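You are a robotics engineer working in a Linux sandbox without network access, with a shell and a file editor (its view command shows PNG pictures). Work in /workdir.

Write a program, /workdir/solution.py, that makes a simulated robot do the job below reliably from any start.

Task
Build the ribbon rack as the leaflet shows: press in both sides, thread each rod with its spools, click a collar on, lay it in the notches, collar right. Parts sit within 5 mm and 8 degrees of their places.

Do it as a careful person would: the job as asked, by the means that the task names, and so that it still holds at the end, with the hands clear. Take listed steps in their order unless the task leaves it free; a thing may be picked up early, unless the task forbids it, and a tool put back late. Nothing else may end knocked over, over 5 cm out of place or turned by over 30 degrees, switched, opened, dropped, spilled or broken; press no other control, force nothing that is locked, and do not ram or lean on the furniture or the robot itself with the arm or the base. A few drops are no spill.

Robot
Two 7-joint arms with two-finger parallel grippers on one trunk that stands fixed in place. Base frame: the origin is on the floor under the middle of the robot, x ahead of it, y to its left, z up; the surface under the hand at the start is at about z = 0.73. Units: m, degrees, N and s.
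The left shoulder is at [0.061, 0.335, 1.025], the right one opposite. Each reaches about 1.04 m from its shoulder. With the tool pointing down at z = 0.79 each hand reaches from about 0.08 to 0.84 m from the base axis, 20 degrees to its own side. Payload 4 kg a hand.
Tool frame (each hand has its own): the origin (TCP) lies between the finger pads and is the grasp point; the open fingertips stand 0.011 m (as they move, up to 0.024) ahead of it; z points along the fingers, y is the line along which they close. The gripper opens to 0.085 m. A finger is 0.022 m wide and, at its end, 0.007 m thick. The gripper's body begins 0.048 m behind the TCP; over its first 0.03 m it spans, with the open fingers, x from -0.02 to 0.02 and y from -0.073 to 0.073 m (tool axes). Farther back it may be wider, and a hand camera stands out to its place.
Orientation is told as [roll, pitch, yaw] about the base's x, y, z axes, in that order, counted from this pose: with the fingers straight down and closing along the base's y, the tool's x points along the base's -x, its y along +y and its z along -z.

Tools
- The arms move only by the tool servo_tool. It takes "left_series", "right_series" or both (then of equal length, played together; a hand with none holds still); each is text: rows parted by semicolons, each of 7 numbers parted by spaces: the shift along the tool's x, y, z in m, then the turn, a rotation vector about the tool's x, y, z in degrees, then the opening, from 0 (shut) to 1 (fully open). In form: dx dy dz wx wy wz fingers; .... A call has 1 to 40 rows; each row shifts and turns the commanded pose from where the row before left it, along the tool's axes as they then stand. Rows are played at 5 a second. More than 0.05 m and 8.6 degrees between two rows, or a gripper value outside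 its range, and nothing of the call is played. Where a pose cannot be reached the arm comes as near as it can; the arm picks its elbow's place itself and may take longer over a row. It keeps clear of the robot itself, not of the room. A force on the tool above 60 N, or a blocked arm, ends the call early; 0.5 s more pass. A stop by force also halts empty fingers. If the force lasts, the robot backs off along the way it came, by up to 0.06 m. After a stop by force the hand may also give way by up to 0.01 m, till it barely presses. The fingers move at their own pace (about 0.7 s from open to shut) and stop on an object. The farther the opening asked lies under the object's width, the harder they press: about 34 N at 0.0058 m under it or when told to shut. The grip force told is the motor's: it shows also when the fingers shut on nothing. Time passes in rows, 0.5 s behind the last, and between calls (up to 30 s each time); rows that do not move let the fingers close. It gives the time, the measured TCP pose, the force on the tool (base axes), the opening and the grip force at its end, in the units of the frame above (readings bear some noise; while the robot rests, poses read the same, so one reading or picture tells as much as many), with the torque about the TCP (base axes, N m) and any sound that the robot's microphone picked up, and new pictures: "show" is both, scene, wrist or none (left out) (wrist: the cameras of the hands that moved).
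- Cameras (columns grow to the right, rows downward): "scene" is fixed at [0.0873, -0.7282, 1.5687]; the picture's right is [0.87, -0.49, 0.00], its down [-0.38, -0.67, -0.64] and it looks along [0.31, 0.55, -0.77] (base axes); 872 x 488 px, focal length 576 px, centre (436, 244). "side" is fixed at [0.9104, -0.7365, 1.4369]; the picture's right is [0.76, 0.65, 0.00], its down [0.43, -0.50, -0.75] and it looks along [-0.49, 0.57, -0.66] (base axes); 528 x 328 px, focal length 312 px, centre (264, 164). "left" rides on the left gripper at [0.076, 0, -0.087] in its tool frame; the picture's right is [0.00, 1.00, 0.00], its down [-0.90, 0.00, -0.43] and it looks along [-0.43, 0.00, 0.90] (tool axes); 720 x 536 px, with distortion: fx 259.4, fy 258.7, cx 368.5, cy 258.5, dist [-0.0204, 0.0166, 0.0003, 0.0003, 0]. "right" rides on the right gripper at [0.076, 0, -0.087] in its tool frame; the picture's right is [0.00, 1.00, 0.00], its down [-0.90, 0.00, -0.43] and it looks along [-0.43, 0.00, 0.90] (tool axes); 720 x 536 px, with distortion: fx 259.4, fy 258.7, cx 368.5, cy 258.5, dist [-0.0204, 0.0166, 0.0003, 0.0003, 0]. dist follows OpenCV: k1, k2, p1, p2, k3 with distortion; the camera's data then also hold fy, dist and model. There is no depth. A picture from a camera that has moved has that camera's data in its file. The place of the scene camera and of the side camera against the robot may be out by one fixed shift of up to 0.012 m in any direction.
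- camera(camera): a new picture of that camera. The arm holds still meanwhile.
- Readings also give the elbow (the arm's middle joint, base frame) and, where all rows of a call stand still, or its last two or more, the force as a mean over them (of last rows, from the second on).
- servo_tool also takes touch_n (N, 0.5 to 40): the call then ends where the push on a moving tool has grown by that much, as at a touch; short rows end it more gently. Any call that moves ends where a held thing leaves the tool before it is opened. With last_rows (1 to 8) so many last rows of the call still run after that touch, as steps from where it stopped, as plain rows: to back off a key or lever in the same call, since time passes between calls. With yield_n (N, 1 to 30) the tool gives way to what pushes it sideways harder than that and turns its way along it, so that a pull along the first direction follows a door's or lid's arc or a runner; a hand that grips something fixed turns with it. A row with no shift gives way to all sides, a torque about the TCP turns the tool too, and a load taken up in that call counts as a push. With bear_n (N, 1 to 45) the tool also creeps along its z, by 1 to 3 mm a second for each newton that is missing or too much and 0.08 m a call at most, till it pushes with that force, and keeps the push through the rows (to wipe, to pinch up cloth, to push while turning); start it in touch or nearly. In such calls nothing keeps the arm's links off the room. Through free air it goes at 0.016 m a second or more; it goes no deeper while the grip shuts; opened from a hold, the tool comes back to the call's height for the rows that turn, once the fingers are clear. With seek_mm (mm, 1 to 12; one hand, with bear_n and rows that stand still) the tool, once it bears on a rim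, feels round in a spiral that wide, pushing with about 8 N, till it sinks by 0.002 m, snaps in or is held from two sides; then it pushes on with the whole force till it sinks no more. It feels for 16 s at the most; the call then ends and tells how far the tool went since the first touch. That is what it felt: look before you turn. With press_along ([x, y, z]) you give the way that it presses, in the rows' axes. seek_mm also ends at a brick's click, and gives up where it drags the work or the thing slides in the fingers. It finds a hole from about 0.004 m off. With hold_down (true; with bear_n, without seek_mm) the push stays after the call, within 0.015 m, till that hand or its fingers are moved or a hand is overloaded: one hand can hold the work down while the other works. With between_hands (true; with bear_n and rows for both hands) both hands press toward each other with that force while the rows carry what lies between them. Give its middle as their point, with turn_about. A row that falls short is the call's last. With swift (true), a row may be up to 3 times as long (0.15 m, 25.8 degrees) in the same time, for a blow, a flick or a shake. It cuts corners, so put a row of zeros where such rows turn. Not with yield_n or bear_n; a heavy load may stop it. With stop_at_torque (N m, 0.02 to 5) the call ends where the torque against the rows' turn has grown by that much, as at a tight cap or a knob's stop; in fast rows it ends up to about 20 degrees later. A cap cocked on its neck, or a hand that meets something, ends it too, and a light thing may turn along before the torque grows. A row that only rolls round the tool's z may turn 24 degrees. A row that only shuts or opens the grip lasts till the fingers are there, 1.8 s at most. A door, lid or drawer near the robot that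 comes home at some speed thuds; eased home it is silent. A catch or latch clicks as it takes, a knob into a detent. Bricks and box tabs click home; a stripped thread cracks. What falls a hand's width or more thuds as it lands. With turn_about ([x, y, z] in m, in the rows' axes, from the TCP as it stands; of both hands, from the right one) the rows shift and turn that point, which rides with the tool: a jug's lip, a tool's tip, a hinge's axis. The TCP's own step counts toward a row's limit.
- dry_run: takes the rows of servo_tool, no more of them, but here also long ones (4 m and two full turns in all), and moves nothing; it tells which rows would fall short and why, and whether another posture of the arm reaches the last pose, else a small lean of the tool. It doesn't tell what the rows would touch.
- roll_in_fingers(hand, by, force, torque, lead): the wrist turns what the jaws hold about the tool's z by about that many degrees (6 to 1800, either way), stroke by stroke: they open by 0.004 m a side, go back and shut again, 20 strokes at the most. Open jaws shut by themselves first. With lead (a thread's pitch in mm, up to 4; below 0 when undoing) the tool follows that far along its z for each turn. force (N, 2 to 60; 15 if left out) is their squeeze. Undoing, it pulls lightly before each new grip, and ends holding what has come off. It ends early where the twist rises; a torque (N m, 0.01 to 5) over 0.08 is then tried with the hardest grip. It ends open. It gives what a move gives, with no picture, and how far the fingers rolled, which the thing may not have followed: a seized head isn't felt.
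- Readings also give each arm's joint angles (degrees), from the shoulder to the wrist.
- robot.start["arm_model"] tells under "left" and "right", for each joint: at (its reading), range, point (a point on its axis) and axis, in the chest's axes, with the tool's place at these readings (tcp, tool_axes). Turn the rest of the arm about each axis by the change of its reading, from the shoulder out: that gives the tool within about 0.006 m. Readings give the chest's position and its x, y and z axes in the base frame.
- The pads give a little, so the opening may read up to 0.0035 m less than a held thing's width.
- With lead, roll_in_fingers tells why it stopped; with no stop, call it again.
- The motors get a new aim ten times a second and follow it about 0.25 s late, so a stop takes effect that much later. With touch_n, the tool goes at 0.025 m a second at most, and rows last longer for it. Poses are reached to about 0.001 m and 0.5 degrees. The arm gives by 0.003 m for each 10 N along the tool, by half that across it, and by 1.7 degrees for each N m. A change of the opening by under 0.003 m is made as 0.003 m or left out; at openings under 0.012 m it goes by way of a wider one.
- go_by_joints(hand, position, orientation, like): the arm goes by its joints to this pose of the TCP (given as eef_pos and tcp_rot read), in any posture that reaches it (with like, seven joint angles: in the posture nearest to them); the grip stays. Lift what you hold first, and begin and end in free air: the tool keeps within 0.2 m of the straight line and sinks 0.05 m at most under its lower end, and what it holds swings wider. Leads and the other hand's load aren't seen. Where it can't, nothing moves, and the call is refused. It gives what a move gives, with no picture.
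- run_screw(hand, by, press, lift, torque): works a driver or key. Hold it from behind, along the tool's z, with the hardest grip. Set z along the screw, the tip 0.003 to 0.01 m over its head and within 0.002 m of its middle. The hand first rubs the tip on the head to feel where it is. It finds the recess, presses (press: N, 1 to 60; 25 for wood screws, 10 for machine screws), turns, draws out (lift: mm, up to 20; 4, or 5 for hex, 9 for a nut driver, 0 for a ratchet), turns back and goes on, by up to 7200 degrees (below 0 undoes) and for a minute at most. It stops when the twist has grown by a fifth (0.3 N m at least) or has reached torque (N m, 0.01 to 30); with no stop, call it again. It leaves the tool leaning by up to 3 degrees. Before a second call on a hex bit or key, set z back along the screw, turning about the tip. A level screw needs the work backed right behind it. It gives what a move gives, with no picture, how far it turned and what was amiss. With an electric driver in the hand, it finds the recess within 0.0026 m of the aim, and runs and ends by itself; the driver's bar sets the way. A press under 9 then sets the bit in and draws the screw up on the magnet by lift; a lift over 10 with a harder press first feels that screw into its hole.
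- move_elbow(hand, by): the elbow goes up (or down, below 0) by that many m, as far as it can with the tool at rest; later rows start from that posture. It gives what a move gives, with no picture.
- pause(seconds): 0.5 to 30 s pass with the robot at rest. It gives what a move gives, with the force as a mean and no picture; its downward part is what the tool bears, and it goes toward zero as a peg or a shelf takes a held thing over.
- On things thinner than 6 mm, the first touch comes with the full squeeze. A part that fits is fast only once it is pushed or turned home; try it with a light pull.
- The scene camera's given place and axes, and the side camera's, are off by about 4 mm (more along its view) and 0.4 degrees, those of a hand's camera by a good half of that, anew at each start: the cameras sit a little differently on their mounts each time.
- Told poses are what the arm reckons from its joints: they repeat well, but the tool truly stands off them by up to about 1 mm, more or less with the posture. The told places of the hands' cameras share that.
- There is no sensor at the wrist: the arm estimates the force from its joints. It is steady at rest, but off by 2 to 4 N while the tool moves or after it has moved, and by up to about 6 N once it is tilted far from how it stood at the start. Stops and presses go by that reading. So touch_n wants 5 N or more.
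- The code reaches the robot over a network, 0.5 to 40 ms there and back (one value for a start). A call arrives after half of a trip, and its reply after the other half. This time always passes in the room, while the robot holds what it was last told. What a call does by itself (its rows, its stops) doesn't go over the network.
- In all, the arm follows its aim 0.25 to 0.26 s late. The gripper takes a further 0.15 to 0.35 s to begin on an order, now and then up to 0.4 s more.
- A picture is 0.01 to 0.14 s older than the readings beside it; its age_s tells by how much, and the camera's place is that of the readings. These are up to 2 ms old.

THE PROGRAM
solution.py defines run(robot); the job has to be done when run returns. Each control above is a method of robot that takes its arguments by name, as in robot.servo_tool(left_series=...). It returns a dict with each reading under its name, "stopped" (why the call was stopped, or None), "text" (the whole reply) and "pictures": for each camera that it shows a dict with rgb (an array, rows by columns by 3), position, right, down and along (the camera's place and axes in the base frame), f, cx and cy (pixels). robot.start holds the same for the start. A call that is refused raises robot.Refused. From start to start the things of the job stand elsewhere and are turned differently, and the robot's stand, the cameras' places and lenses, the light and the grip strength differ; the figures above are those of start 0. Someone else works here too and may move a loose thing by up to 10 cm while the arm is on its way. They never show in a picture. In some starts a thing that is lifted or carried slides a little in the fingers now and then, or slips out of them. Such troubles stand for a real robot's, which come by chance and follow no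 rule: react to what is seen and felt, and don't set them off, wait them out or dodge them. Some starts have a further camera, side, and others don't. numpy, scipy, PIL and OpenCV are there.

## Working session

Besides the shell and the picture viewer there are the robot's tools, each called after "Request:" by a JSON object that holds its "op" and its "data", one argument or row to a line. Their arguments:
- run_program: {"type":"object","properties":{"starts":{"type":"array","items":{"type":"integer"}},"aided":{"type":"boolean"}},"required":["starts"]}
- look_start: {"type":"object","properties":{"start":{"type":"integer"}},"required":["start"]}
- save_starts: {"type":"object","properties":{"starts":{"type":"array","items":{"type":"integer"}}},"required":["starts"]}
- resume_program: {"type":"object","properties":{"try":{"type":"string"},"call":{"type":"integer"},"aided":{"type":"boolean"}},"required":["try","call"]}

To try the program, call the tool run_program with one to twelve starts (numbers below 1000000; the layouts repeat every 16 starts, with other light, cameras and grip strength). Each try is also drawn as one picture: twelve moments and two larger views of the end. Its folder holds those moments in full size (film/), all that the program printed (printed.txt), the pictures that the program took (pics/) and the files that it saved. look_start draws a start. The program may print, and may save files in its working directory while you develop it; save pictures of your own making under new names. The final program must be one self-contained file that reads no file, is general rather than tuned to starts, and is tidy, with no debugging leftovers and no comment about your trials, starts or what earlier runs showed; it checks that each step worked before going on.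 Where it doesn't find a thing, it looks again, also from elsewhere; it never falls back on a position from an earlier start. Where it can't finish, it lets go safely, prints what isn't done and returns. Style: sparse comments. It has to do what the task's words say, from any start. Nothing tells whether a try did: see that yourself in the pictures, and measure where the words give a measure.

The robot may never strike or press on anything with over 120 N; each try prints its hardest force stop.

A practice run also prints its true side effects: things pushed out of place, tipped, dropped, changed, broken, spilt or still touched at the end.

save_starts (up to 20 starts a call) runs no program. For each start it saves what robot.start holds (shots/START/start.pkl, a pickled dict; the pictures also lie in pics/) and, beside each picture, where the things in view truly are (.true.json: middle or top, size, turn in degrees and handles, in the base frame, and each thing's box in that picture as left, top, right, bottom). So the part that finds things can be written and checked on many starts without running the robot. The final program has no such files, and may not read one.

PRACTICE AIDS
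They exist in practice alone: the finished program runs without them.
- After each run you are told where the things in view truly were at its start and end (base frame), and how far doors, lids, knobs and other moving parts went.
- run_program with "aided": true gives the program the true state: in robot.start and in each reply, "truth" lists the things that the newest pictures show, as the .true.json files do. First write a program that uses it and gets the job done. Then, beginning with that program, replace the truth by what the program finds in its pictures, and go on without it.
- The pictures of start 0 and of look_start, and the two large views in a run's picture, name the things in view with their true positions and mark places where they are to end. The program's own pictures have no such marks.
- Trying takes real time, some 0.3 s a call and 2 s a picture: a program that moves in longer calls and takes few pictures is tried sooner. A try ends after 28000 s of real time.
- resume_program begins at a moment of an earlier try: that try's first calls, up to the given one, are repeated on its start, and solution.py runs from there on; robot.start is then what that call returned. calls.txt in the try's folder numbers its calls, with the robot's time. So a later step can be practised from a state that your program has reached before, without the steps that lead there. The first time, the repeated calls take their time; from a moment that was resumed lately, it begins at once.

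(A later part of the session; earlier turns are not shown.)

```bash
cd /workdir && cat src/40_scene.py
```

```text
# ---------------------------------------------------------------- what lies where

HUES = {"blue": (0.37, 0.54, 1), "gold": (1, 0.88, 0.45), "green": (0.55, 1, 0.87), "pink": (1, 0.71, 0.92),
        "red": (1, 0.38, 0.45), "white": (0.83, 0.89, 1)}
MAT = mm(-210, -500, 0), mm(260, 500, 170)
TABLE = box((-200, 900), (-1200, 1200), (-60, 0))
BRINKS = [box(x, y, (-100, 0)) for x, y in (((-400, -185), (-900, 900)), ((-400, 400), (455, 900)), ((-400, 400), (-900, -455)))]
CLUTTER = [box((-200, 300), (485, 900), (0, 50)), box((320, 900), (-300, 900), (0, 260))]


def name_colour(rgb):
    """From a colour given relative to the mat's."""
    name = min(HUES, key=lambda hue: norm(rgb / rgb.max() - HUES[hue]))
    if name == "white" and rgb.max() < 1:
        return "black" if rgb.max() < 0.75 else None
    return name if norm(rgb / rgb.max() - HUES[name]) < 0.22 else None


def is_at(rod, pose, within):
    return bool(rod.pose) and norm(rod.pose.p - pose.p) < within and angle(rod.pose.axis, pose.axis) < 5


class Scene:
    def __init__(self):
        self.kit = self.leaflet = None
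        self.base, self.blocks, self.rails = Base(), [], []
        self.sides, self.rods = [Side() for _ in range(2)], [Rod() for _ in range(3)]
        self.rings = [Collar() for _ in range(3)]
        self.rows = []

    @property
    def holders(self):
        return self.blocks + self.rails

    @property
    def movable(self):
        return [self.base] + self.sides + self.rods + self.rings

    @property
    def parts(self):
        return self.holders + [part for part in self.movable if part.pose]

    @property
    def missing(self):
        return [part for part in self.movable if not part.pose]

    def solids(self, *but):
        return [solid for part in self.parts if part not in but for solid in part.solids]

    def obstacles(self, *but):
        return self.solids(*but) + self.leaflet.solids + [solid.at(self.kit) for solid in CLUTTER]

    def surroundings(self, *but):
        return self.obstacles(*but) + [TABLE.at(self.kit)]

    def block_of(self, rod):
        return next((block for block in self.blocks if is_at(rod, block.seat, 9 * MM)), None)

    def free_holders(self, part):
        """The blocks or rails in which the part could stand."""
        others = self.solids(part, *self.holders)
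        return [holder for holder in {Rod: self.blocks, Side: self.rails}.get(type(part), [])
                if clearance([holder.seat.advanced(0.02)], part.beads, others)[0] > 2 * MM]

    def is_on_base(self, part):
        return self.base.solids[0].distance(part.centre * [1, 1, 0] + self.base.centre * UP) < 10 * MM

    def is_pinned(self, part):
        return clearance([part.pose.shifted(8 * MM * UP)], part.beads, self.solids(part))[0] < -2 * MM

    def is_laid(self, rod):
        return rod.fastened and bool(self.base.pose) and is_at(rod, self.base.notches(rod.row), 5 * MM)

    def anchor(self, shots):
        """Finds the base, and by it the mat with its blocks and leaflet."""
        score, pose = Chart(shots, (0.25, -0.45), (0.95, 0.35)).candidates(self.base, 0.738, 0, 1)[0]
        if score < 0.42:
            raise Trouble("the base is not in sight")
        self.base.pose = pose
        adjust([Guess(self.base, 5, (0.2, 0.2, 2))], shots, [], 6 * MM)
        self.lay_out()

    def lay_out(self):
        ahead = unit(self.base.pose.R[:, 0] * [1, 1, 0])
        self.kit = Pose(self.base.pose.p - Base.HEIGHT * MM * UP, swing(AHEAD, ahead))
        self.blocks = [Block(self.kit @ Pose(mm(x, 135, Block.HEIGHT))) for x in (-106, -6, 94)]
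        self.rails = [Rails(self.kit @ Pose(mm(3.75, y, Rails.HEIGHT))) for y in (-125, -175)]
        self.leaflet = Leaflet(self.kit @ Pose(mm(155, 0, 0), about(LEFT, -60) @ about(UP, -90)))

    def guess(self, part, shots):
        """How far a part at rest may move in a fit; one picture tells little of heights and tilts."""
        rise = 2 if len(shots) > 1 else 0.5
        if len(shots) == 1 and (isinstance(part, Block) or isinstance(part, Rod) and self.block_of(part)):
            return Guess(part, 1.2, (0.05, 0.05, 1))
        askew = isinstance(part, Ring) and 4 < angle(part.pose.axis, UP) % 90 < 86
        askew |= isinstance(part, Side) and angle(part.pose.axis, UP) > 2
        if askew or isinstance(part, Rod):
            return Guess(part, (3, 3, 2 * rise), 4 * rise)
        return Guess(part, (3, 3, rise), (0.05, 0.05, 2))

    def calibrate(self, shots, arms, slide=0.0):
        """Fits the cameras' mounts and all that is found to one another."""
        guesses = [self.guess(part, shots) for part in self.parts]
        for shot in map(copy.copy, shots):
            shot.mount = HERE
            guesses.append(Guess(Pads(shot.tool), 0.2, 2, shots=[shot]))
        adjust(guesses, shots, self.parts, slide, (4, 3, 2, 1.5), arms + shots)

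    def register(self, shot):
        """Trims the shot's mount to the known parts, if it shows enough of them."""
        support, count = adjust([Guess(part, 0.01, 0.01) for part in self.parts], [shot], self.parts, 0, (4, 3, 2), [shot])
        if support @ count < 0.5 * count.sum() + 20:
            shot.mount = HERE

    def balanced(self, shot):
        """The picture's colours relative to the mat's."""
        if shot.balanced is None:
            patches = grid(np.arange(-180, 150, 10), np.r_[-420:-200:10, 100:420:10], [0]).reshape(-1, 3)
            colours, seen = shot.colours(self.kit @ (patches * MM))
            shot.balanced = shot.image / (np.median(colours[seen], axis=0) if seen.sum() > 20 else np.float32(150))
        return shot.balanced

    def colour_at(self, pose, patch, shots):
        """The colour of a patch, given as points and normals in that frame."""
        points, normals, colours = pose @ patch[0], patch[1] @ pose.R.T, []
        for shot in shots:
            seen = shot.sees(points, self.solids()) & (angle(shot.pose.p - points, normals) < 68)
            colours += list(sample(self.balanced(shot), shot.project(points))[seen])
        return name_colour(np.median(colours, axis=0)) if len(colours) > 3 else None

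    def read_leaflet(self, shot):
        """The rows' colours, back row first and each from flange to collar."""
        page = self.leaflet.pose
        slides = grid(np.arange(-12, 13), np.arange(-12, 13), [0]).reshape(-1, 3) * MM @ page.R.T
        score, slide = best_shift(self.leaflet, [shot], [], slides)
        cell = grid([-1.5, 0, 1.5], [-5, 0, 5], [0]).reshape(-1, 3) * MM
        rows = [[self.colour_at(page.shifted(slide), (cell + mm(x, y, 0), UP), [shot]) for x in Leaflet.CELLS]
                for y in Leaflet.ROWS]
        if score < 0.3 or any(colour not in HUES for row in rows for colour in row):
            raise Trouble("the leaflet cannot be read")
        self.rows = [row + [Collar.colour] for row in rows]
        self.rings += [Spool(colour) for row in rows for colour in row]

    def fit(self, part, shots, slide=0.0):
        """Refines the part's pose if the pictures bear it out. Returns how well they do, or None if it is out of view."""
        before, guess = part.pose, self.guess(part, shots)
        support, count = (a[0] for a in adjust([guess], shots, self.parts, slide))
        if support < part.sure or count < 25:
            part.pose = before
        return support if count >= 25 else None

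    def shows_colours(self, part, shots):
        if isinstance(part, Ring):
            return self.colour_at(part.pose, part.skin(), shots) == part.colour
        return self.miscoloured(part, shots) < 2

    def miscoloured(self, part, shots):
        """How many of the spools on a rod show a colour that is not theirs."""
        spools = enumerate(part.rings[:4]) if isinstance(part, Rod) else []
        return sum(self.colour_at(part.ring_pose(i, spool), spool.girth(), shots) not in (spool.colour, None)
                   for i, spool in spools)

    def overlaps(self, part, pose, depth=5 * MM):
        solids = self.solids(part, *self.holders) + self.leaflet.solids + [TABLE.at(self.kit.advanced(-3 * MM))]
        return clearance([pose], part.beads, solids)[0] < -depth

    def review(self, shots):
        """Forgets the places of the parts that the pictures show to be gone."""
        for shot in shots:
            self.register(shot)
        for part in self.movable:
            support = self.fit(part, shots, 4 * MM) if part.pose else None
            if isinstance(part, Rod) and part.pose and part.rings and not part.fastened:
                self.recount(part, shots)
                support = self.fit(part, shots)
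            if support is not None and support < part.sure:
                part.pose = None

    def recount(self, rod, shots):
        """Takes from the top of a rod's list the rings that are not on it."""
        while rod.rings:
            ring = rod.rings[-1]
            there = self.fit(rod, shots) or 0
            rod.rings.pop()
            if there + 0.04 > (self.fit(rod, shots) or 0) and there >= rod.sure:
                return rod.rings.append(ring)
            self.rings.append(ring)

    def search(self, shots):
        """Looks for the missing parts all over the mat."""
        corners = self.kit @ grid(*np.transpose(MAT)).reshape(-1, 3)
        chart = Chart(shots, corners.min(0), corners.max(0))
        self.search_rests(chart, (Base, Side, Spool))
        for floor in mm(Base.HEIGHT, Base.HEIGHT - 9):
            self.search_rests(chart, [Side], 0, floor)
        self.search_sides(shots)
        self.search_bare_rods(shots)
        self.search_loaded_rods(shots)
        for attitude, floor in ((0, 0), (1, 0), (2, 0), (0, Base.HEIGHT), (2, Base.HEIGHT), (1, Base.HEIGHT)):
            self.search_rests(chart, (Spool, Collar), attitude, floor * MM)
        for ring in self.rings:
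            if not ring.pose:
                self.search_by_colour(ring, [ring.colour], shots)

    def search_rests(self, chart, kinds, attitude=0, floor=0.0):
        for kind in kinds:
            wanted = [part for part in self.missing if type(part) is kind]
            if not wanted:
                continue
            places = chart.candidates(wanted[0], self.kit.p[2] + floor, attitude, 22 if issubclass(kind, Ring) else 4)
            for (score, pose), part in itertools.product(places, wanted):
                if score > 0.25 and not part.pose:
                    part.pose = pose
                    if not self.shows_colours(part, chart.shots) or self.overlaps(part, pose):
                        part.pose = None
                    elif (self.fit(part, chart.shots, 3 * MM) or 0) < part.sure:
                        part.pose = None

    def likeness(self, shot, colour):
        """How much each pixel looks like bare wood, a collar, or ribbon of that colour."""
        rgb = np.maximum(self.balanced(shot), 0.05)
        if colour == "wood":
            red, green, blue = np.log(rgb).transpose(2, 0, 1)
            warm, ruddy = red - blue, red - green
            margins = ((warm + 0.22 * np.clip(red, -0.2, 0.7) - 0.09) / 0.07, (0.12 + 0.3 * warm - ruddy) / 0.05,
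                       (ruddy + 0.07) / 0.04)
        elif colour == "black":
            margins = [(0.72 - rgb.max(2)) / 0.15, (rgb[..., 2] / rgb.max(2) - 0.8) / 0.1, (rgb.min(2) / rgb.max(2) - 0.55) / 0.1]
        else:
            brightness = rgb.max(2)
            off = {name: norm(rgb / brightness[..., None] - hue) for name, hue in HUES.items()}
            margins = ((0.3 - off[colour]) / 0.1, off[colour] == np.min(list(off.values()), axis=0),
                       (brightness - (1.1 if colour == "white" else 0.25)) / 0.1)
        return np.float32(np.prod(np.clip(margins, 0, 1), axis=0))

    def cloud(self, shots, colours, sights):
        """Points of space that show these colours in the pictures that have them in sight, and belong to no known part."""
        points = self.kit @ grid(*(np.arange(a + 3 * MM, b, 4 * MM) for a, b in zip(*MAT))).reshape(-1, 3)
        hits, views = np.zeros((2, len(points)))
        for shot, sight in zip(shots, sights):
            likeness = np.max([self.likeness(shot, colour) for colour in colours], axis=0)
            hit, seen = shot.read(np.dstack([likeness, sight]), points)
            hits, views = hits + seen * hit[:, 0], views + seen
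            points, hits, views = (a[views - hits < 1.5] for a in (points, hits, views))
        points = points[(views > 1 + ("wood" in colours)) & (hits > 0.78 * views)]
        for solid in self.surroundings():
            points = points[solid.distance(points) > 2 * MM]
        return points[self.leaflet.solids[0].distance(points) > 12 * MM]

    def silhouette(self, part, shots):
        """For a wooden part, leaving out of account the wood that is known."""
        wood = [solid for other in self.holders + self.sides + self.rods for solid in other.solids]
        wood += self.base.solids[len(Base.BOARD):]
        return Silhouette(part, shots, self.likeness, [shot.sight(self.parts, wood) for shot in shots])

    def slim_things(self, shot):
        """The picture's sight, without the broad stretches of wood."""
        wood = self.likeness(shot, "wood") > 0.1
        broad = cv2.dilate(np.float32(cv2.blur(np.float32(wood), (71, 71)) > 0.72), np.ones((51, 51)))
        return shot.sight(self.parts) * (1 - broad * wood)

    def search_sides(self, shots):
        """Finds sides however they lie or lean."""
        for side in self.sides:
            if not side.pose:
                silhouette = self.silhouette(side, shots)
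                cloud = self.cloud(shots, ["wood"], silhouette.sights)
                poses = silhouette.fits(silhouette.scatter(cloud[norm(cloud - self.kit.p) < 0.36], self.surroundings()))[:3]
                flips = [Pose(Side.CENTRE) @ spun(axis, 180) @ Pose(-Side.CENTRE) for axis in np.eye(3)]
                self.settle(side, silhouette.fits(poses + [pose @ flip for pose in poses for flip in flips])[:5], shots)

    def search_bare_rods(self, shots):
        wanted = [rod for rod in self.rods if not rod.pose and not rod.rings]
        if not wanted:
            return
        poses = [block.seat for block in self.blocks]
        for middle, axis in stretches(self.cloud(shots, ["wood"], map(self.slim_things, shots)), 16):
            poses += [Pose(middle, swing(UP, way * axis)) @ Pose(-Rod.CENTRE) for way in (1, -1)]
        for _ in range(len(wanted) + 1):
            poses = self.silhouette(wanted[0], shots).fits(poses)
            if any(self.settle(wanted[0], [pose], shots) for pose in poses[:10]):
                wanted.pop(0)
            if not wanted:
                return

    def search_loaded_rods(self, shots):
        for rod in self.rods:
            if rod.pose or not rod.rings:
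                continue
            usual = [block.seat for block in self.blocks] + [self.base.notches(row) for row in range(3) if self.base.pose]
            if not self.settle(rod, usual, shots):
                self.search_by_colour(rod, {ring.colour for ring in rod.rings} - {"white", "black"} or {"white"}, shots)

    def search_by_colour(self, part, colours, shots):
        """Finds a ring or a loaded rod wherever and however it lies."""
        silhouette = Silhouette(part, shots, self.likeness, [shot.sight(self.parts) for shot in shots])
        poses = silhouette.fits(silhouette.scatter(self.cloud(shots, colours, silhouette.sights), self.surroundings()))
        self.settle(part, [pose for pose in poses if not self.overlaps(part, pose, 10 * MM)][:6], shots)

    def settle(self, part, poses, shots):
        """Gives the part the best pose near one of these, if the pictures bear one out."""
        fits = [(part.sure, None)]
        for pose, reach in itertools.product(poses, (0, 22) if isinstance(part, Rod) else [0]):
            part.pose = pose
            adjust([Guess(part, 4, 4)], shots, self.parts, 0, (5, 3))
            slides = np.arange(-reach, reach + 1)[:, None] * MM * part.pose.axis
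            part.pose = part.pose.shifted(best_shift(part, shots, self.parts, slides)[1])
            support = self.fit(part, shots) or 0
            if support >= part.sure and not self.overlaps(part, part.pose) and self.shows_colours(part, shots):
                fits.append((support, part.pose))
        part.pose = max(fits, key=lambda fit: fit[0])[1]
        return part.pose
```

```bash
cd /workdir && cat src/50_plan.py
```

```text
# ---------------------------------------------------------------- choosing grasps and ways

Grip = collections.namedtuple("Grip", "cost tool width depths")
Plan = collections.namedtuple("Plan", "cost arm part tool width opening goal direct", defaults=[False])
NO_PLAN = Plan(np.inf, None, None, None, 0, 0, None)
PLAY = 4 * MM
PADS = Pose(mm(0, 0, 12))


def cheapest(plans):
    return min([NO_PLAN, *plans], key=lambda plan: plan.cost)


def slack_gap(part, width):
    """The opening at which the fingers let go."""
    return width + (5 * MM if isinstance(part, Rod) and part.fastened else 2 * PLAY)


def face_grips():
    return [Grip(tilt / 30 + reverse, Pose(mm(22, 0, 70), leaning(180, tilt, not reverse)), 10 * MM, mm(6))
            for tilt in (0, 8, 16, 24) for reverse in (False, True)]


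def edge_grips():
    """For a fallen side: across its high step, to stand it up; or from top to bottom, just to move it."""
    found = []
    for face, on_top in itertools.product((90, 270), (False, True)):
        found += [Grip(abs(tilt - 45) / 50, Pose(mm(Side.HIGH_STEP, 0, z), leaning(face, tilt, on_top)), 61 * MM, mm(*range(12, 24)))
                  for tilt, z in ((45, 87), (45, 90), (30, 86), (30, 89), (60, 90), (60, 93), (72, 94))]
        found += [Grip(cost, Pose(mm(x, 0, (top + 10) / 2), leaning(face, 90, on_top) @ about(UP, 90)), (top - 10) * MM, mm(*range(10, 22)))
                  for cost, x, top in ((0.3, -18, 81), (1, -89, 65))]
    return found


def grips(part):
    """Ways to hold the part: the tool in its frame, and how far its axis may lie ahead of the TCP."""
    def grip(cost, height, tilt, camera_on_top, width, *depths):
        return Grip(cost, Pose(mm(0, 0, height), leaning(180, tilt, camera_on_top)), width * MM, mm(*depths))

    if isinstance(part, Side):
        return face_grips() if part.upright else edge_grips()
    if isinstance(part, Spool):
        return [grip(abs(tilt - 38) / 40, 7, tilt, True, 50, *range(4, 15)) for tilt in (38, 30, 46, 58, 70)]
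    if isinstance(part, Collar):
        return [grip(abs(tilt - 15) / 40, 6, tilt, True, 30, *range(6, 19)) for tilt in (15, 5, 25, 35, 50, 65)]
    if part.fastened:
        usual = [grip(abs(tilt - 60) / 30 + on_top / 2 + (depth - 12) / 10, 70, tilt, on_top, 50, depth, 16)
                 for tilt in (60, 70, 80, 88) for on_top in (False, True) for depth in (12, 16)]
        holds = [(3, height, tilt, 50) for height in (40, 54, 70, 86, 100) for tilt in (55, 72, 90, 108, 125)]
        holds += [(5, 126, tilt, 30) for tilt in (30, 50, 70)] + [(5, 14, tilt, 34) for tilt in (110, 130, 150)]
        return usual + [grip(cost, height, tilt, on_top, width, 16, 18, 20) for cost, height, tilt, width in holds
                        for on_top in (False, True) if angle(part.pose.axis, UP) > 10]
    shaft = itertools.product((42, 52, 64, 76, 88, 102, 116, 132), (40, 55, 70, 82, 100))
    flange = itertools.product([22], (55, 70, 85, 100, 115))
    return [grip(abs(height - 70) / 100 + abs(tilt - 55) / 100 + on_top * 0.3, height, tilt, on_top,
                 2 * Rod.radius_at(height), 8, 12, 15, 17, 19, 20, 21, 21.7)
            for height, tilt in [*shaft, *flange, (4, 96), (6, 110), (8, 125)] for on_top in (False, True)]


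def rolled(part, pose):
    """The poses that look the same as this one for the part."""
    if isinstance(part, Side):
        return [pose]
    level = np.degrees(np.arctan2(pose.R[2, 1], pose.R[2, 0])) if abs(pose.axis[2]) < 0.98 else 0
    return [pose @ spun(UP, level + roll) for roll in range(0, 360, 6 if isinstance(part, Rod) else 10)]


def centred(part, hold):
    """The part's pose in the tool frame once the fingers have squared it and drawn it to their middle."""
    if isinstance(part, Side):
        across = np.abs(hold.R[1]).argmax()
        pivot = hold.local(PADS.p)
        pivot[across] = (Side.HIGH_STEP * MM, 0, (45.5 if pivot[0] > -0.05 else 37.5) * MM)[across]
        pivot, spin = hold @ pivot, swing(hold.R[:, across], LEFT * np.sign(hold.R[1, across]))
    else:
        pivot, spin = hold @ (hold.local(PADS.p) * UP), swing(hold.axis, hold.axis * [1, 0, 1])
    return Pose(pivot * [1, 0, 1] + spin @ (hold.p - pivot), spin @ hold.R)


def way_in(tool):
    """The most upward direction along which the open fingers pass what lies between them."""
    return unit(UP - tool.R[2, 1] * tool.R[:, 1])


def rate(scene, arm, tools, gaps, obstacles, rise):
    """The cost of working at each tool pose, coming from above; endless where it cannot be done."""
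    strain = np.maximum(arm.strain(tools), arm.strain([tool.shifted(rise * UP) for tool in tools]) - 0.15)
    slopes = np.array([tool.R[2] for tool in tools])
    costs = np.where((strain < 0.9) & (slopes[:, 2] < -0.02), strain ** 2 + 0.6 * np.abs(slopes[:, 1]), np.inf)
    able = np.flatnonzero(np.isfinite(costs))
    if len(able):
        beads = np.vstack([hand_beads(round(gap / MM)) for gap in gaps])
        poses = [tools[i].shifted(by) for i in able for by in (0 * UP, 0.3 * rise * UP, rise * UP, 0.6 * rise * way_in(tools[i]))]
        room = clearance(poses, beads, obstacles, 14 * MM).reshape(-1, 4).min(1)
        over_table = clearance(poses[::4], beads, [TABLE.at(scene.kit)]) > 0.5 * MM
        costs[able] += np.where(over_table & (room > 0.5 * MM), 2.5 * (1 - room / (14 * MM)) ** 3, np.inf)
    for failed in arm.shunned:
        costs += [0.7 * (norm(tool.twist_to(failed) * [1, 1, 1, 0.1, 0.1, 0.1]) < 0.05) for tool in tools]
    return costs


def plan_release(scene, arm, part, start, hold, width, goals):
    """The best (cost, tool pose, goal's index) to let go of the part at one of the goals, given as (cost, pose)."""
    best, obstacles = (np.inf, None, None), scene.obstacles(part)
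    for index, (cost, goal) in enumerate(goals):
        if cost < best[0]:
            tools = [pose @ hold.inv for pose in rolled(part, goal)]
            costs = cost + rate(scene, arm, tools, [slack_gap(part, width)], obstacles, 0.05) + arm.effort(start, tools)
            if costs.min() < best[0]:
                best = costs.min(), tools[costs.argmin()], index
    return best


def deepest(tools, grip, floor, part):
    """The tool poses drawn back as far as the hand needs to clear the floor and the rest of the part."""
    beads = hand_beads(round(grip.width / MM))
    poses = [tool.advanced(-depth) for tool in tools for depth in grip.depths]
    fits = clearance(poses, beads[beads[:, 2] > 12 * MM], floor, 3 * MM).reshape(len(tools), -1) > 1.5 * MM
    fits &= clearance(poses[:len(grip.depths)], hand_beads(round((grip.width + 2 * PLAY) / MM)), part.solids) > 2 * MM
    return [tool.advanced(-grip.depths[fit.argmax()]) for tool, fit in zip(tools, fits) if fit.any()]


def plan_grasp(scene, arm, part, goals):
    """The best grasp from which the part can be brought to a goal."""
    ways = [part.pose]
    if isinstance(part, Ring):
        ways = [way for way in (part.pose, part.pose @ spun(AHEAD, 180)) if way.axis[2] > -0.5]
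    best, obstacles = NO_PLAN, scene.obstacles(part)
    floor = [TABLE.at(scene.kit)] + (scene.base.solids[:1] if isinstance(part, Ring) else obstacles)
    for grip, way in itertools.product(sorted(grips(part), key=lambda grip: grip.cost), ways):
        tools = [pose @ grip.tool for pose in rolled(part, way)] if grip.cost < best.cost else []
        tools = [tool for tool in tools if abs(tool.R[2, 1]) < (0.6 if grip.cost < 3 else 0.72) and tool.axis[2] < -0.02]
        tools = tools and deepest(tools, grip, floor, part)
        for cost, opening in ((grip.cost, grip.width + 4 * PLAY), (grip.cost + 0.4, grip.width + 2 * PLAY)):
            if not tools:
                break
            opening = min(opening, FULL_GAP)
            shallow = np.maximum(norm(np.array([tool.p for tool in tools]) - way @ grip.tool.p) - 16 * MM, 0)
            costs = cost + 80 * shallow + rate(scene, arm, tools, [opening, grip.width], obstacles, 0.06)
            if costs.min() < best.cost:
                tool = tools[costs.argmin()]
                further, _, chosen = plan_release(scene, arm, part, tool, tool.inv @ way, grip.width, goals)
                if costs.min() + further < best.cost:
                    best = Plan(costs.min() + further, arm, part, tool, grip.width, opening, goals[chosen][1])
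    return best


def free_spots(scene, part, count):
    """Goals with much room round them: on the mat or, for a side, on the base."""
    rest, yaws = part.rests[0]
    floors = [(scene.kit, np.arange(-140, 130, 15), np.arange(-430, 390, 15))]
    if isinstance(part, Side):
        floors.append((scene.base.pose, np.arange(-15, 31, 15), np.arange(-45, 46, 15)))
    poses, room = [], []
    for floor, xs, ys in floors:
        obstacles = scene.obstacles(part) + [solid.at(scene.kit) for solid in BRINKS]
        obstacles = [solid for solid in obstacles if floor is scene.kit or solid.distance(floor @ mm(0, 0, -5)) > 0]
        here = [floor @ Pose(mm(x, y, 0), about(UP, yaw)) @ rest for x in xs for y in ys for yaw in yaws]
        poses, room = poses + here, np.r_[room, clearance(here, part.beads, obstacles, 0.05)]
    centres, axes = np.array([pose @ part.CENTRE for pose in poses]), np.array([pose.axis for pose in poses])
    costs = 10 * (0.05 - room) + 2 * np.maximum(1 - room / 0.012, 0) + 100 * (room < 2 * MM)
    ranks, spots = costs + 0.2 * norm(centres - scene.kit.p), []
    for _ in range(count):
        best = ranks.argmin()
        spots.append((costs[best], poses[best]))
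        ranks += 3 * np.maximum(1 - norm(centres - centres[best]) / 0.06, 0) * (angle(axes, axes[best]) < 80)
    return spots


def way_out(arm, obstacles, rise):
    """The lift, straight or a little aslant, that leaves most room for the hand and its load."""
    slants = np.vstack([np.zeros(3), circle(8 * MM, 0, 8)[0]])
    poses = [arm.pose.shifted(slant * min(1, lift / 0.016) + lift * UP) for slant in slants for lift in mm(8, 16, 25, 35, 50)]
    room = clearance(poses, arm.beads(), obstacles, 3 * MM).reshape(len(slants), -1)
    socketed = clearance([arm.pose], arm.beads(), obstacles)[0] < -4 * MM
    slant = slants[0 if socketed else np.argmax(room.min(1) + room.mean(1) - 0.15 * norm(slants))]
    return [arm.pose.shifted(slant + lift * UP) for lift in (0.016, rise)]


def route(arm, goal, bulge, beads, obstacles):
    """The way to the goal, as low as the things in between allow: straight, or bulging as the joints would go.
    Midway the tool comes upright if that spares the arm."""
    start, margin = arm.pose, 18 * MM
    turning = np.abs(arm.postures([goal])[0] - arm.joints)[4:].max()
    count = 3 + int(max(norm(goal.p - start.p) / 0.025, turning / 8))
    path = [Pose(p + bulge * (pose.p - p) * [1, 1, 0], pose.R)
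            for p, pose in zip(np.linspace(start.p, goal.p, count), arm.sweep(goal, count))]
    arch = np.sin(np.linspace(0, np.pi, count))
    paths = [[pose.nudged(np.r_[0, 0, 0, upright * share * turn_of(swing(pose.axis, -UP))]) for pose, share in zip(path, arch)]
             for upright in (0, 0.5, 1)]
    path = min(paths, key=lambda path: max(arm.strain(path).max(), 0.9))
    lifts = np.arange(0, 0.32, 0.015)
    room = clearance([arm.drawn_in(pose.shifted(lift * UP)) for pose in path for lift in lifts], beads, obstacles, margin)
    blocked = room.reshape(count, -1) < margin
    heights = np.array([pose.p[2] for pose in path]) + (blocked * (lifts + 0.015)).max(1)
    heights = ndimage.maximum_filter1d(heights, 3) if blocked.any() else heights
    heights = np.minimum(np.maximum.accumulate(heights), np.maximum.accumulate(heights[::-1])[::-1])
    return [arm.drawn_in(pose.shifted((height - pose.p[2]) * UP)) for pose, height in zip(path, heights)] + [goal]


def viewpoint(arm, eye, target, obstacles):
    """A tool pose that brings the camera to the eye, or near it, looking at the target."""
    options = []
    for pull, aim, roll in itertools.product((0, 0.04, 0.08, 0.14), (-0.18, 0, -0.36), range(0, 360, 15)):
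        at = eye + pull * unit((arm.shoulder - eye) * [1, 1, 0])
        R = swing(-UP, target - at) @ about(UP, roll) @ TOOL_DOWN @ swing(vec(aim, 0, 1), UP)
        cost = 8 * pull + abs(aim + 0.18) + 0.1 * norm(turn_of(R @ arm.pose.R.T)) + 0.1 * norm(turn_of(R @ TOOL_DOWN))
        options.append((cost, Pose(at - R @ CAMERA_ON_TOOL, R)))
    costs, tools = zip(*options)
    strain = arm.strain(tools)
    tight = clearance(tools, hand_beads(85), obstacles) < 0.025
    return tools[np.argmin(costs + strain ** 2 + 10 * (strain > 0.85) + 100 * tight)]
```

```bash
cd /workdir && cat src/60_job.py; cat /tmp/g1.txt
```

```text
# ---------------------------------------------------------------- looking, taking and placing

CLEAR_HEIGHT = 1.03

# Where the cameras go and what they look at, in mm from the foot of the base.
LEAFLET_VIEW = (-20, -90, 330), (160, -110, 30)
VIEWS = {"right": [((70, -260, 330), (-10, -300, 0)), ((-150, -230, 330), (-20, -220, 0)),
                   ((-190, 60, 300), (0, 130, 20)), ((30, -20, 320), (0, 160, 20))],
         "left": [((-170, 220, 310), (0, 200, 20)), ((-40, 390, 320), (0, 330, 0)), ((10, 340, 310), (0, 120, 20)),
                  ((130, 170, 350), (20, 160, 20))]}


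class Hands:
    def __init__(self, robot):
        self.robot, self.scene = robot, Scene()
        self.arms = {name: Arm(robot, name) for name in ("left", "right")}
        self.active = self.aimed = None
        self.random = np.random.default_rng(0)

    @property
    def holder(self):
        return next((arm for arm in self.arms.values() if arm.held), None)

    def obstacles(self, *but):
        if not self.scene.kit:
            return [box((200, 1200), (-1000, 1000), (700, 900))]
        return self.scene.surroundings(*but)

    def check(self, arm, stopped=None):
        """Raises if the load is gone or the move was stopped."""
        if arm.held and arm.gap < arm.width - 6 * MM:
            part, arm.held = arm.held, None
            part.pose = None
            raise Trouble(f"the {part} slipped out of the fingers")
        if arm.held:
            arm.held.pose = arm.pose @ arm.hold
        if stopped:
            raise Trouble(f"the {arm.name} arm was stopped")

    def park(self, arm):
        aside = np.copysign(0.3, arm.shoulder[1])
        self.go(arm, Pose(arm.shoulder + [0.4, aside, -0.02], leaning(180, 5)), arm.opening)

    def travel(self, arm, goal, opening=None):
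        for other in self.arms.values():
            if other is not arm and self.active is not arm:
                self.park(other)
        self.active = arm
        self.go(arm, goal, opening or arm.opening)

    def go(self, arm, goal, opening):
        if not self.follow_route(arm, goal, opening):
            self.unwind(arm, goal)
            self.follow_route(arm, goal, opening)
        if norm(arm.pose.p - goal.p) > 0.01:
            raise Trouble(f"the {arm.name} arm fell short")

    def follow_route(self, arm, goal, opening):
        """Goes by the first route that the arm can keep to. Returns whether there is one."""
        beads, obstacles = arm.beads() if arm.held else arm.beads(opening), self.obstacles(arm.held)
        for bulge in (0, 0.6, 1.1):
            path = route(arm, goal, bulge, beads, obstacles)
            if opening != arm.opening and path[0].p[2] > arm.pose.p[2] + 5 * MM:
                self.check(arm, arm.move(path[0]))
            arm.opening = opening
            if arm.reaches(path):
                self.check(arm, arm.move(*path, speed=0.1 if arm.held else 0.2))
                return True
        return False

    def unwind(self, arm, goal):
        """Rises clear of the kit and swings into the plain posture, over the goal if it can."""
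        raised = lambda pose: arm.drawn_in(pose.shifted(max(CLEAR_HEIGHT - pose.p[2], 0) * UP))
        self.check(arm, arm.move(arm.pose.shifted(0.03 * UP), raised(arm.pose), speed=0.1))
        ahead = Pose([*arm.shoulder[:2] + 0.45 * unit(arm.pose.p - arm.shoulder)[:2], CLEAR_HEIGHT], leaning(180, 0))
        for pose in (raised(goal), arm.pose, ahead, ahead @ spun(UP, 90), ahead @ spun(UP, -90)):
            if arm.pose.p[2] > CLEAR_HEIGHT - 0.08 and arm.strain([pose])[0] < 1 and not arm.swing_to(pose):
                break
        self.check(arm)

    def shoot(self, arm):
        shot = Shot(self.robot.camera(camera=arm.name)["pictures"][arm.name], arm)
        arm.bias += arm.pose.twist_to(shot.tool)
        return shot

    def view(self, arm, eye, target, stray=0.0):
        eye = eye + stray * self.random.uniform(-1, 1, 3) * [1, 1, 0.4]
        self.travel(arm, viewpoint(arm, eye, target, self.obstacles(arm.held)), None if arm.held else FULL_GAP)
        return self.shoot(arm)

    def tour(self, stray):
        arms = sorted(self.arms.values(), key=lambda arm: arm is not self.active)
        return [self.view(arm, *self.scene.kit @ mm(*view), stray) for arm in arms for view in VIEWS[arm.name]]

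    def confirm(self, arm, part, slide):
        """Measures the part from where the hand is. Raises if it is in view but not there."""
        support = self.scene.fit(part, [self.shoot(arm)], slide)
        if support is not None and support < part.sure:
            raise Trouble(f"the {part} is not where it should be")

    def plan(self, part, goals):
        plans = [plan_grasp(self.scene, arm, part, goals) for arm in self.arms.values()]
        return cheapest(plan._replace(cost=plan.cost + 0.15 * (plan.arm is not self.active)) for plan in plans)

    def plan_from(self, part, pose, goals):
        true_pose, part.pose = part.pose, pose
        plan = self.plan(part, goals)
        part.pose = true_pose
        return plan

    def plan_carry(self, part, goals):
        """A plan to the goals or, if they are awkward to reach from here, to a spot from which they are not."""
        plan = self.plan(part, goals)._replace(direct=True)
        if plan.cost > (4.2 if not isinstance(part, Rod) else 6 if part.fastened else 2.8):
            spots = free_spots(self.scene, part, 30 if isinstance(part, Side) else 6)
            spots = [(cost + self.plan_from(part, pose, goals).cost / 2, pose) for cost, pose in spots]
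            plan = cheapest([plan, self.plan(part, spots)])
        in_the_way = self.scene.is_on_base(part) and not isinstance(part, Rod)
        return plan._replace(cost=plan.cost + 1.5 * self.scene.is_pinned(part) - 5 * in_the_way)

    def take(self, plan):
        """Picks the part up and lifts it clear. Returns the arm that holds it."""
        _, arm, part, tool, width, opening, _ = plan
        if not arm:
            raise Trouble("there is no room to take the next part")
        self.aimed, grasp = tool, part.pose.local(tool.p)
        self.travel(arm, tool.shifted(0.06 * way_in(tool)), max(opening, 0.05))
        self.confirm(arm, part, 6 * MM)
        tool = Pose([*(part.pose @ grasp)[:2], tool.p[2]], tool.R)
        arm.opening = opening
        self.check(arm, arm.move(*(tool.shifted(back * way_in(tool)) for back in (0.06, 0.03)), speed=0.05))
        if arm.move(tool, speed=0.025, touch_n=9) and norm(arm.pose.p - tool.p) < 3 * MM:
            arm.shift(2.5 * MM * UP)
        if norm(arm.pose.p - tool.p) < 5 * MM:
            arm.set_fingers(width - 8 * MM if isinstance(part, Spool) else 0)
        if not width - 4 * MM < arm.gap < width + 2.5 * MM:
            arm.set_fingers(opening)
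            arm.shift(0.06 * way_in(tool))
            raise Trouble(f"the {part} was missed")
        arm.held, arm.width = part, width
        arm.hold = arm.pose.inv @ part.pose
        if isinstance(part, Ring) and arm.hold.axis[2] > 0:
            arm.hold = arm.hold @ spun(AHEAD, 180)
        arm.hold = centred(part, arm.hold)
        self.check(arm, arm.move(*way_out(arm, self.scene.obstacles(part), 0.05), speed=0.06))
        return arm

    def fetch(self, parts, goals):
        """Returns the arm that holds one of these parts, taking the handiest if none does.
        `goals` gives for a part the places, as (cost, pose), that it is to be brought to."""
        if self.holder and self.holder.held not in parts:
            self.put_away(self.holder)
            raise Trouble("the hand was not free")
        if self.holder:
            return self.holder
        plan = cheapest(self.plan_carry(part, goals(part)) for part in parts)
        if not plan.arm:
            near = [ring for ring in self.scene.rings if any(0 < norm(ring.centre - part.centre) < 0.1 for part in parts)]
            plan = cheapest(self.plan(ring, free_spots(self.scene, ring, 6)) for ring in near)
        if not plan.direct:
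            self.put(self.take(plan), [(0, plan.goal)])
            plan = cheapest(self.plan(part, goals(part)) for part in ([plan.part] if plan.part in parts else parts))
        return self.take(plan)

    def measure(self, arm, target):
        """Finds afresh how the load sits in the fingers, and where its target stands."""
        shot, part, fits, usual = self.shoot(arm), arm.held, [], 0
        slips = {Rod: mm(0, -11, 11, -22, 22, -33, 33), Side: mm(0, -6, -12, -19)}.get(type(part), [0])
        for pitch, slip, slide in [(0, 0, 3), *itertools.product((0, -15, 15, -35, 35), slips, [16])]:
            part.pose = shot.tool @ PADS @ spun(LEFT, pitch) @ PADS.inv @ arm.hold.advanced(slip)
            guess = Guess(part, (4, 0.5, 4), (0.3, 4, 0.3), shot.tool.R, (shot.tool @ PADS).p)
            [support], [count] = adjust([guess], [shot], self.scene.parts, slide * MM, (5, 3, 2, 1.5))
            usual = usual or max(count, 1)
            doubt = 0.004 * slide + 0.001 * abs(pitch) + abs(slip) + 0.05 * self.scene.miscoloured(part, [shot])
            fits.append((support * min(count / usual, 1) ** 0.5 - doubt, part.pose))
        support, part.pose = max(fits, key=lambda fit: fit[0])
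        if support > 0.3:
            arm.hold = shot.tool.inv @ part.pose
        self.check(arm)
        if support <= 0.3:
            raise Trouble(f"the {part} cannot be made out in the fingers")
        support = self.scene.fit(target, [shot], 3 * MM) if target else None
        if support is not None and support < 0.35 and not isinstance(target, Block):
            raise Trouble(f"the {target} is not where it should be")

    def aim(self, arm, goal):
        """The nearest tool pose that has the load at the goal."""
        now = arm.pose @ arm.hold
        return Pose(goal.p, goal.R if isinstance(arm.held, Side) else swing(now.axis, goal.axis) @ now.R) @ arm.hold.inv

    def bring(self, arm, goals, hover, target=None):
        """Brings the load to `hover` from one of its goals and lines it up. Returns the tool pose for letting go."""
        part = arm.held
        for _ in range(4):
            _, tool, chosen = plan_release(self.scene, arm, part, arm.pose, arm.hold, arm.width, goals(part))
            if not tool:
                raise Trouble(f"there is no way to put the {part} in its place")
            self.aimed, over = tool, tool.shifted(hover(tool))
            if norm(arm.pose.twist_to(over) * [1, 1, 1, 0.1, 0.1, 0.1]) > 0.03:
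                self.travel(arm, over)
            else:
                self.check(arm, arm.move(over, speed=0.1))
            self.measure(arm, target)
            better = self.aim(arm, goals(part)[chosen][1])
            if norm(tool.twist_to(better) * [1, 1, 1, 0.1, 0.1, 0.1]) < 5 * MM:
                return better
        raise Trouble(f"the {part} could not be lined up")

    def lower(self, arm, tool, entry, slack):
        """Sinks the load to the tool pose, slowly where it enters, and feels round if it lands over `slack` too high.
        A landing well below another one counts as entered, since the load may have slid in the fingers."""
        across, depth = unit(tool.R[:, 1] * [1, 1, 0]), min(entry, 18 * MM)
        cells = sorted(itertools.product(range(-4, 5), range(-2, 3)), key=lambda cell: np.hypot(0.55 * cell[0], cell[1]))
        misses, landings = list(1.4 * MM * np.array(cells[:23]) @ [np.cross(across, UP), across]), []
        start = entry + 5 * MM
        for miss in misses:
            over = lambda height: tool.shifted(miss + height * UP)
            height = arm.pose.p[2] - tool.p[2]
            self.check(arm, arm.move(over(height), over(min(height, start)), speed=0.06))
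            if not arm.move(over(max(min(height, start) - 11 * MM, 0)), speed=0.012, touch_n=6):
                arm.shift((tool.p[2] - arm.pose.p[2]) * UP, speed=0.025, touch_n=8)
            self.check(arm)
            landings.append(arm.pose.p[2] - tool.p[2])
            if landings[-1] < slack or entry < 0.03 and landings[-1] < max(landings) - 0.7 * depth:
                return
            if entry < 0.03 and min(landings) < landings[-1] - 0.7 * depth:
                misses.insert(len(landings), misses[np.argmin(landings)])
            start = max(start, landings[-1] + 5 * MM)
            self.check(arm, arm.shift((depth + 3 * MM) * UP))
        raise Trouble(f"the {arm.held} does not go in")

    def press(self, arm, travel):
        """Pushes straight down till something snaps home or bears the full push, then takes the push off."""
        rest, floor = arm.force, arm.pose.p[2] - travel
        arm.heard, home = "", False
        for _ in range(45):
            push = arm.force - rest
            home = "snap" in arm.heard or push[2] > 51
            if home or arm.pose.p[2] < floor:
                break
            if arm.shift(-2.5 * MM * UP):
                break
        for _ in range(6):
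            push = arm.force - rest
            if push[2] < 4:
                break
            arm.shift(0.45 * MM * push[2] * UP)
        return home or "snap" in arm.heard

    def let_go(self, arm, pose, rise=0.05):
        part, arm.held = arm.held, None
        arm.set_fingers(slack_gap(part, arm.width))
        part.pose = pose
        self.check(arm, arm.shift(rise * way_in(arm.pose)))

    def put(self, arm, spots):
        """Sets the load down at one of the spots."""
        part = arm.held
        self.lower(arm, self.bring(arm, lambda _: spots, lambda tool: 0.018 * UP), 0, 0.02)
        self.let_go(arm, min((spot for _, spot in spots), key=lambda spot: norm(spot.p - part.pose.p)))
        self.confirm(arm, part, 4 * MM)

    def insert(self, arm, holder):
        """Stands the load in a block or between rails."""
        part, depth, surveyed = arm.held, holder.DEPTH * MM, holder.pose
        try:
            tool = self.bring(arm, lambda _: [(0, holder.seat)], lambda tool: (depth + 0.018) * UP, holder)
        finally:
            holder.pose = surveyed
        self.lower(arm, tool, depth, 0.6 * depth)
        self.let_go(arm, holder.seat)
        self.confirm(arm, part, 4 * MM)

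    def put_away(self, arm):
        """Frees the hand: stands its load in a holder, or else lays it on the mat."""
        part = arm.held
        for holder in sorted(self.scene.free_holders(part), key=lambda holder: norm(holder.pose.p - arm.pose.p))[:1]:
            with contextlib.suppress(Trouble):
                self.insert(arm, holder)
        if arm.held:
            with contextlib.suppress(Trouble):
                spots = itertools.product(mm(0, 6, 15, 30), free_spots(self.scene, part, 4))
                self.put(arm, [(cost + 150 * lift, spot.shifted(lift * UP)) for lift, (cost, spot) in spots])
        if arm.held:
            with contextlib.suppress(Trouble):
                spot = free_spots(self.scene, part, 1)[0][1]
                self.travel(arm, arm.pose.shifted(Pose(spot @ part.pose.local(part.centre)).p - part.centre + 0.1 * UP))
            arm.shift((self.scene.kit.p[2] + 0.02 - arm.pose.p[2]) * UP, speed=0.025, touch_n=6)
            self.let_go(arm, None)


# ---------------------------------------------------------------- the job

class Builder(Hands):
    def __init__(self, robot):
        super().__init__(robot)
        self.doubtful, self.checked, self.setbacks = False, False, 0

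    @property
    def stray(self):
        """How far to move off the usual viewpoints."""
        return 0.025 * min(self.setbacks, 3)

    def survey(self):
        self.scene = scene = Scene()
        right, arms = self.arms["right"], list(self.arms.values())
        first = self.view(right, vec(0.55, -0.08, 1.16), vec(0.58, -0.08, 0.75), self.stray)
        calibrate_on_pads(right, [first])
        scene.anchor([first])
        leaflet = self.view(right, *scene.kit @ mm(*LEAFLET_VIEW), self.stray)
        shots = [first, leaflet] + self.tour(self.stray)
        for arm in arms:
            calibrate_on_pads(arm, [shot for shot in shots if shot.arm is arm])
        scene.calibrate(shots, arms, 15 * MM)
        scene.lay_out()
        scene.read_leaflet(leaflet)
        scene.search(shots)
        scene.calibrate(shots, arms)

    def look_again(self):
        shots = self.tour(self.stray)
        self.scene.review(shots)
        self.scene.search(shots)
        if self.scene.missing:
            raise Trouble("not found: " + ", ".join(map(str, self.scene.missing)))

    def stand(self, parts):
        """Stands one of these rods or sides in a holder."""
        goals = lambda part: [(norm(holder.pose.p - part.centre), holder.seat) for holder in self.scene.free_holders(part)]
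        arm = self.fetch(parts, goals)
        chosen = plan_release(self.scene, arm, arm.held, arm.pose, arm.hold, arm.width, goals(arm.held))[2]
        if chosen is None:
            raise Trouble(f"there is no way to stand the {arm.held} up")
        self.insert(arm, self.scene.free_holders(arm.held)[chosen])

    def press_side(self, place):
        base = self.scene.base
        goals = lambda _: [(0, base.seat(place))]
        arm = self.fetch(self.scene.sides, goals)
        tool = self.bring(arm, goals, lambda tool: 0.024 * UP - 0.35 * Base.SEATS[place].p * LEFT, base)
        self.lower(arm, tool, 10 * MM, 5 * MM)
        if not self.press(arm, 0.034):
            raise Trouble("the side does not snap in")
        self.scene.sides.remove(arm.held)
        base.filled.append(place)
        self.let_go(arm, None)
        self.confirm(arm, base, 3 * MM)

    def thread(self, rod):
        scene, index = self.scene, len(rod.rings)
        rod.pose = scene.block_of(rod).seat
        rings = [ring for ring in scene.rings if ring.colour == scene.rows[rod.row][index]]
        is_spool = isinstance(rings[0], Spool)
        lifts = mm(4, 12, 22, 35) if is_spool else mm(3, 12)
        goals = lambda ring: [(40 * lift, rod.ring_pose(index, ring).advanced(lift)) for lift in lifts]
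        arm = self.fetch(rings, goals)
        ring = arm.held
        entry = lambda tool: rod.tip[2] + ring.HEIGHT / 2 * MM - (tool @ arm.hold).p[2]
        aside = lambda tool: -(ring.RADIUS + 30) * MM * unit(tool.R[:, 0] * [1, 1, 0])
        tool = self.bring(arm, goals, lambda tool: (entry(tool) + 0.012) * UP + aside(tool), rod)
        self.lower(arm, tool, entry(tool), 8 * MM if is_spool else entry(tool) - 5 * MM)
        scene.rings.remove(ring)
        rod.rings.append(ring)
        self.let_go(arm, None, rod.tip[2] + 0.035 - arm.pose.p[2])
        self.confirm(arm, rod, 3 * MM)

    def click_collar(self, rod):
        """Presses the collar home with a fingertip on each side of the rod."""
        gap, options = 15 * MM, []
        top = rod.pose @ mm(0, 0, rod.level(len(rod.rings)))
        for arm, tilt in itertools.product(self.arms.values(), (0, 10, 20, 30)):
            lowest = Pose(vec(5 * MM * (tilt > 0), 0, -fingertip(gap)))
            tools = [Pose(top, leaning(azimuth, tilt)) @ lowest for azimuth in range(0, 360, 10)]
            costs = rate(self.scene, arm, tools, [gap], self.scene.obstacles(rod), 0.04)
            costs += tilt / 50 + 0.5 * (arm is not self.active) + arm.effort(arm.pose, tools)
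            options.append((costs.min(), arm, tools[costs.argmin()]))
        cost, arm, tool = min(options, key=lambda option: option[0])
        if cost == np.inf:
            raise Trouble("the collar is out of reach")
        self.aimed = tool
        self.travel(arm, tool.shifted(0.035 * UP), gap)
        arm.move(tool.shifted(6 * MM * UP), speed=0.025, touch_n=8)
        pressed = self.press(arm, arm.pose.p[2] - tool.p[2] + 5 * MM)
        rod.fastened = pressed and arm.pose.p[2] - tool.p[2] < 5 * MM
        self.check(arm, arm.shift(0.04 * UP))
        if not rod.fastened:
            raise Trouble("the collar does not click on")

    def lay(self, rod):
        """Lowers the rod into its notches; where the fingers lack room, it sinks the last bit by itself."""
        base = self.scene.base
        goals = lambda _: [(60 * lift, base.notches(rod.row).shifted(lift * UP)) for lift in mm(0, 4, 8, 12)]
        arm = self.fetch([rod], goals)
        entry = lambda tool: base.notches(rod.row).p[2] + 18 * MM - (tool @ arm.hold).p[2]
        tool = self.bring(arm, goals, lambda tool: (entry(tool) + 0.017) * UP, base)
        self.lower(arm, tool, entry(tool), 0.6 * entry(tool))
        self.let_go(arm, base.notches(rod.row))
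        self.confirm(arm, rod, 4 * MM)

    def inspect(self):
        """Looks the finished rack over."""
        scene, rack = self.scene, self.scene.base.pose
        shots = [self.view(self.active, rack @ mm(*eye), rack @ mm(0, 0, 50), self.stray)
                 for eye in ((-130, -90, 270), (-130, 90, 270), (20, 0, 310))]
        scene.review(shots)
        if scene.missing or not all(scene.is_laid(rod) and scene.shows_colours(rod, shots) for rod in scene.rods):
            raise Trouble("the rack does not look as it should")
        self.checked = True

    def left_to_do(self):
        scene = self.scene
        tasks = [f"press in the {place} side" for place in Base.SEATS if place not in scene.base.filled]
        for row, name in enumerate(("back", "middle", "front")):
            rod = next((rod for rod in scene.rods if rod.row == row), Rod())
            tasks += [f"thread the {name} rod"] * (len(rod.rings) < 4) + [f"click its collar on"] * (not rod.fastened)
            tasks += [f"lay the {name} rod in its notches"] * (not scene.is_laid(rod))
        return tasks or ["look the rack over"]

    def step(self):
        """Does the next thing that the state of the kit asks for."""
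        scene = self.scene
        if not scene.rows:
            return self.survey()
        if not self.holder and (self.doubtful or scene.missing):
            self.doubtful = False
            return self.look_again()
        loose = [rod for rod in scene.rods if not rod.fastened and not scene.block_of(rod)]
        loose += [side for side in scene.sides if not side.upright or self.holder and self.holder.width > 20 * MM]
        if loose:
            return self.put_away(self.holder) if self.holder else self.stand(loose)
        for place in Base.SEATS:
            if place not in scene.base.filled:
                return self.press_side(place)
        for row in range(3):
            rod = min(scene.rods, key=lambda rod: (rod.row != row, rod.row is not None, rod.pose.p[0]))
            rod.row = row
            if len(rod.rings) < len(scene.rows[row]):
                return self.thread(rod)
            if not rod.fastened:
                return self.click_collar(rod)
            if not scene.is_laid(rod) or self.holder and self.holder.held is rod:
                return self.lay(rod)
        return self.inspect()

    def work(self):
        """Returns why the job was given up, or None once it is done."""
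        fewest, failed_holding = np.inf, False
        for _ in range(150):
            try:
                if failed_holding and self.holder and self.setbacks > 1:
                    self.put_away(self.holder)
                self.step()
                failed_holding = False
            except (Trouble, self.robot.Refused) as trouble:
                self.doubtful, self.setbacks, failed_holding = True, self.setbacks + 1, bool(self.holder)
                if self.aimed:
                    self.active.shunned.append(self.aimed)
                    self.aimed = None
                if self.setbacks > 9:
                    return trouble
            if self.checked:
                return None
            remaining = len(self.left_to_do()) + len(self.scene.rings) - sum(map(bool, map(self.scene.block_of, self.scene.rods))) / 4
            if self.scene.rows and remaining < fewest:
                fewest, self.setbacks = remaining, 0
        return "there is no headway"

    def withdraw(self):
        for arm in self.arms.values():
            with contextlib.suppress(Trouble, self.robot.Refused):
                if arm.held:
                    self.put_away(arm)
            with contextlib.suppress(Trouble, self.robot.Refused):
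                self.park(arm)


def run(robot):
    builder = Builder(robot)
    reason = builder.work()
    builder.withdraw()
    if reason:
        print(f"Given up, since {reason}. Still to do: {', '.join(builder.left_to_do())}.")
== 2 0.525 0.051
   take [-105.  228.   26.] rod l 1.5 88/10+ roll-0.0 h69 d14 t70 o27 -> [-106.  135.   77.] [ 0. -0.  1.] 23s
   take [ 85. 169.  13.] rod l 2.0 221/19- roll0.1 h16 d10 t115 o50 -> [ -35. -325.   12.] [ 0.9 -0.5 -0.1] 18s
```

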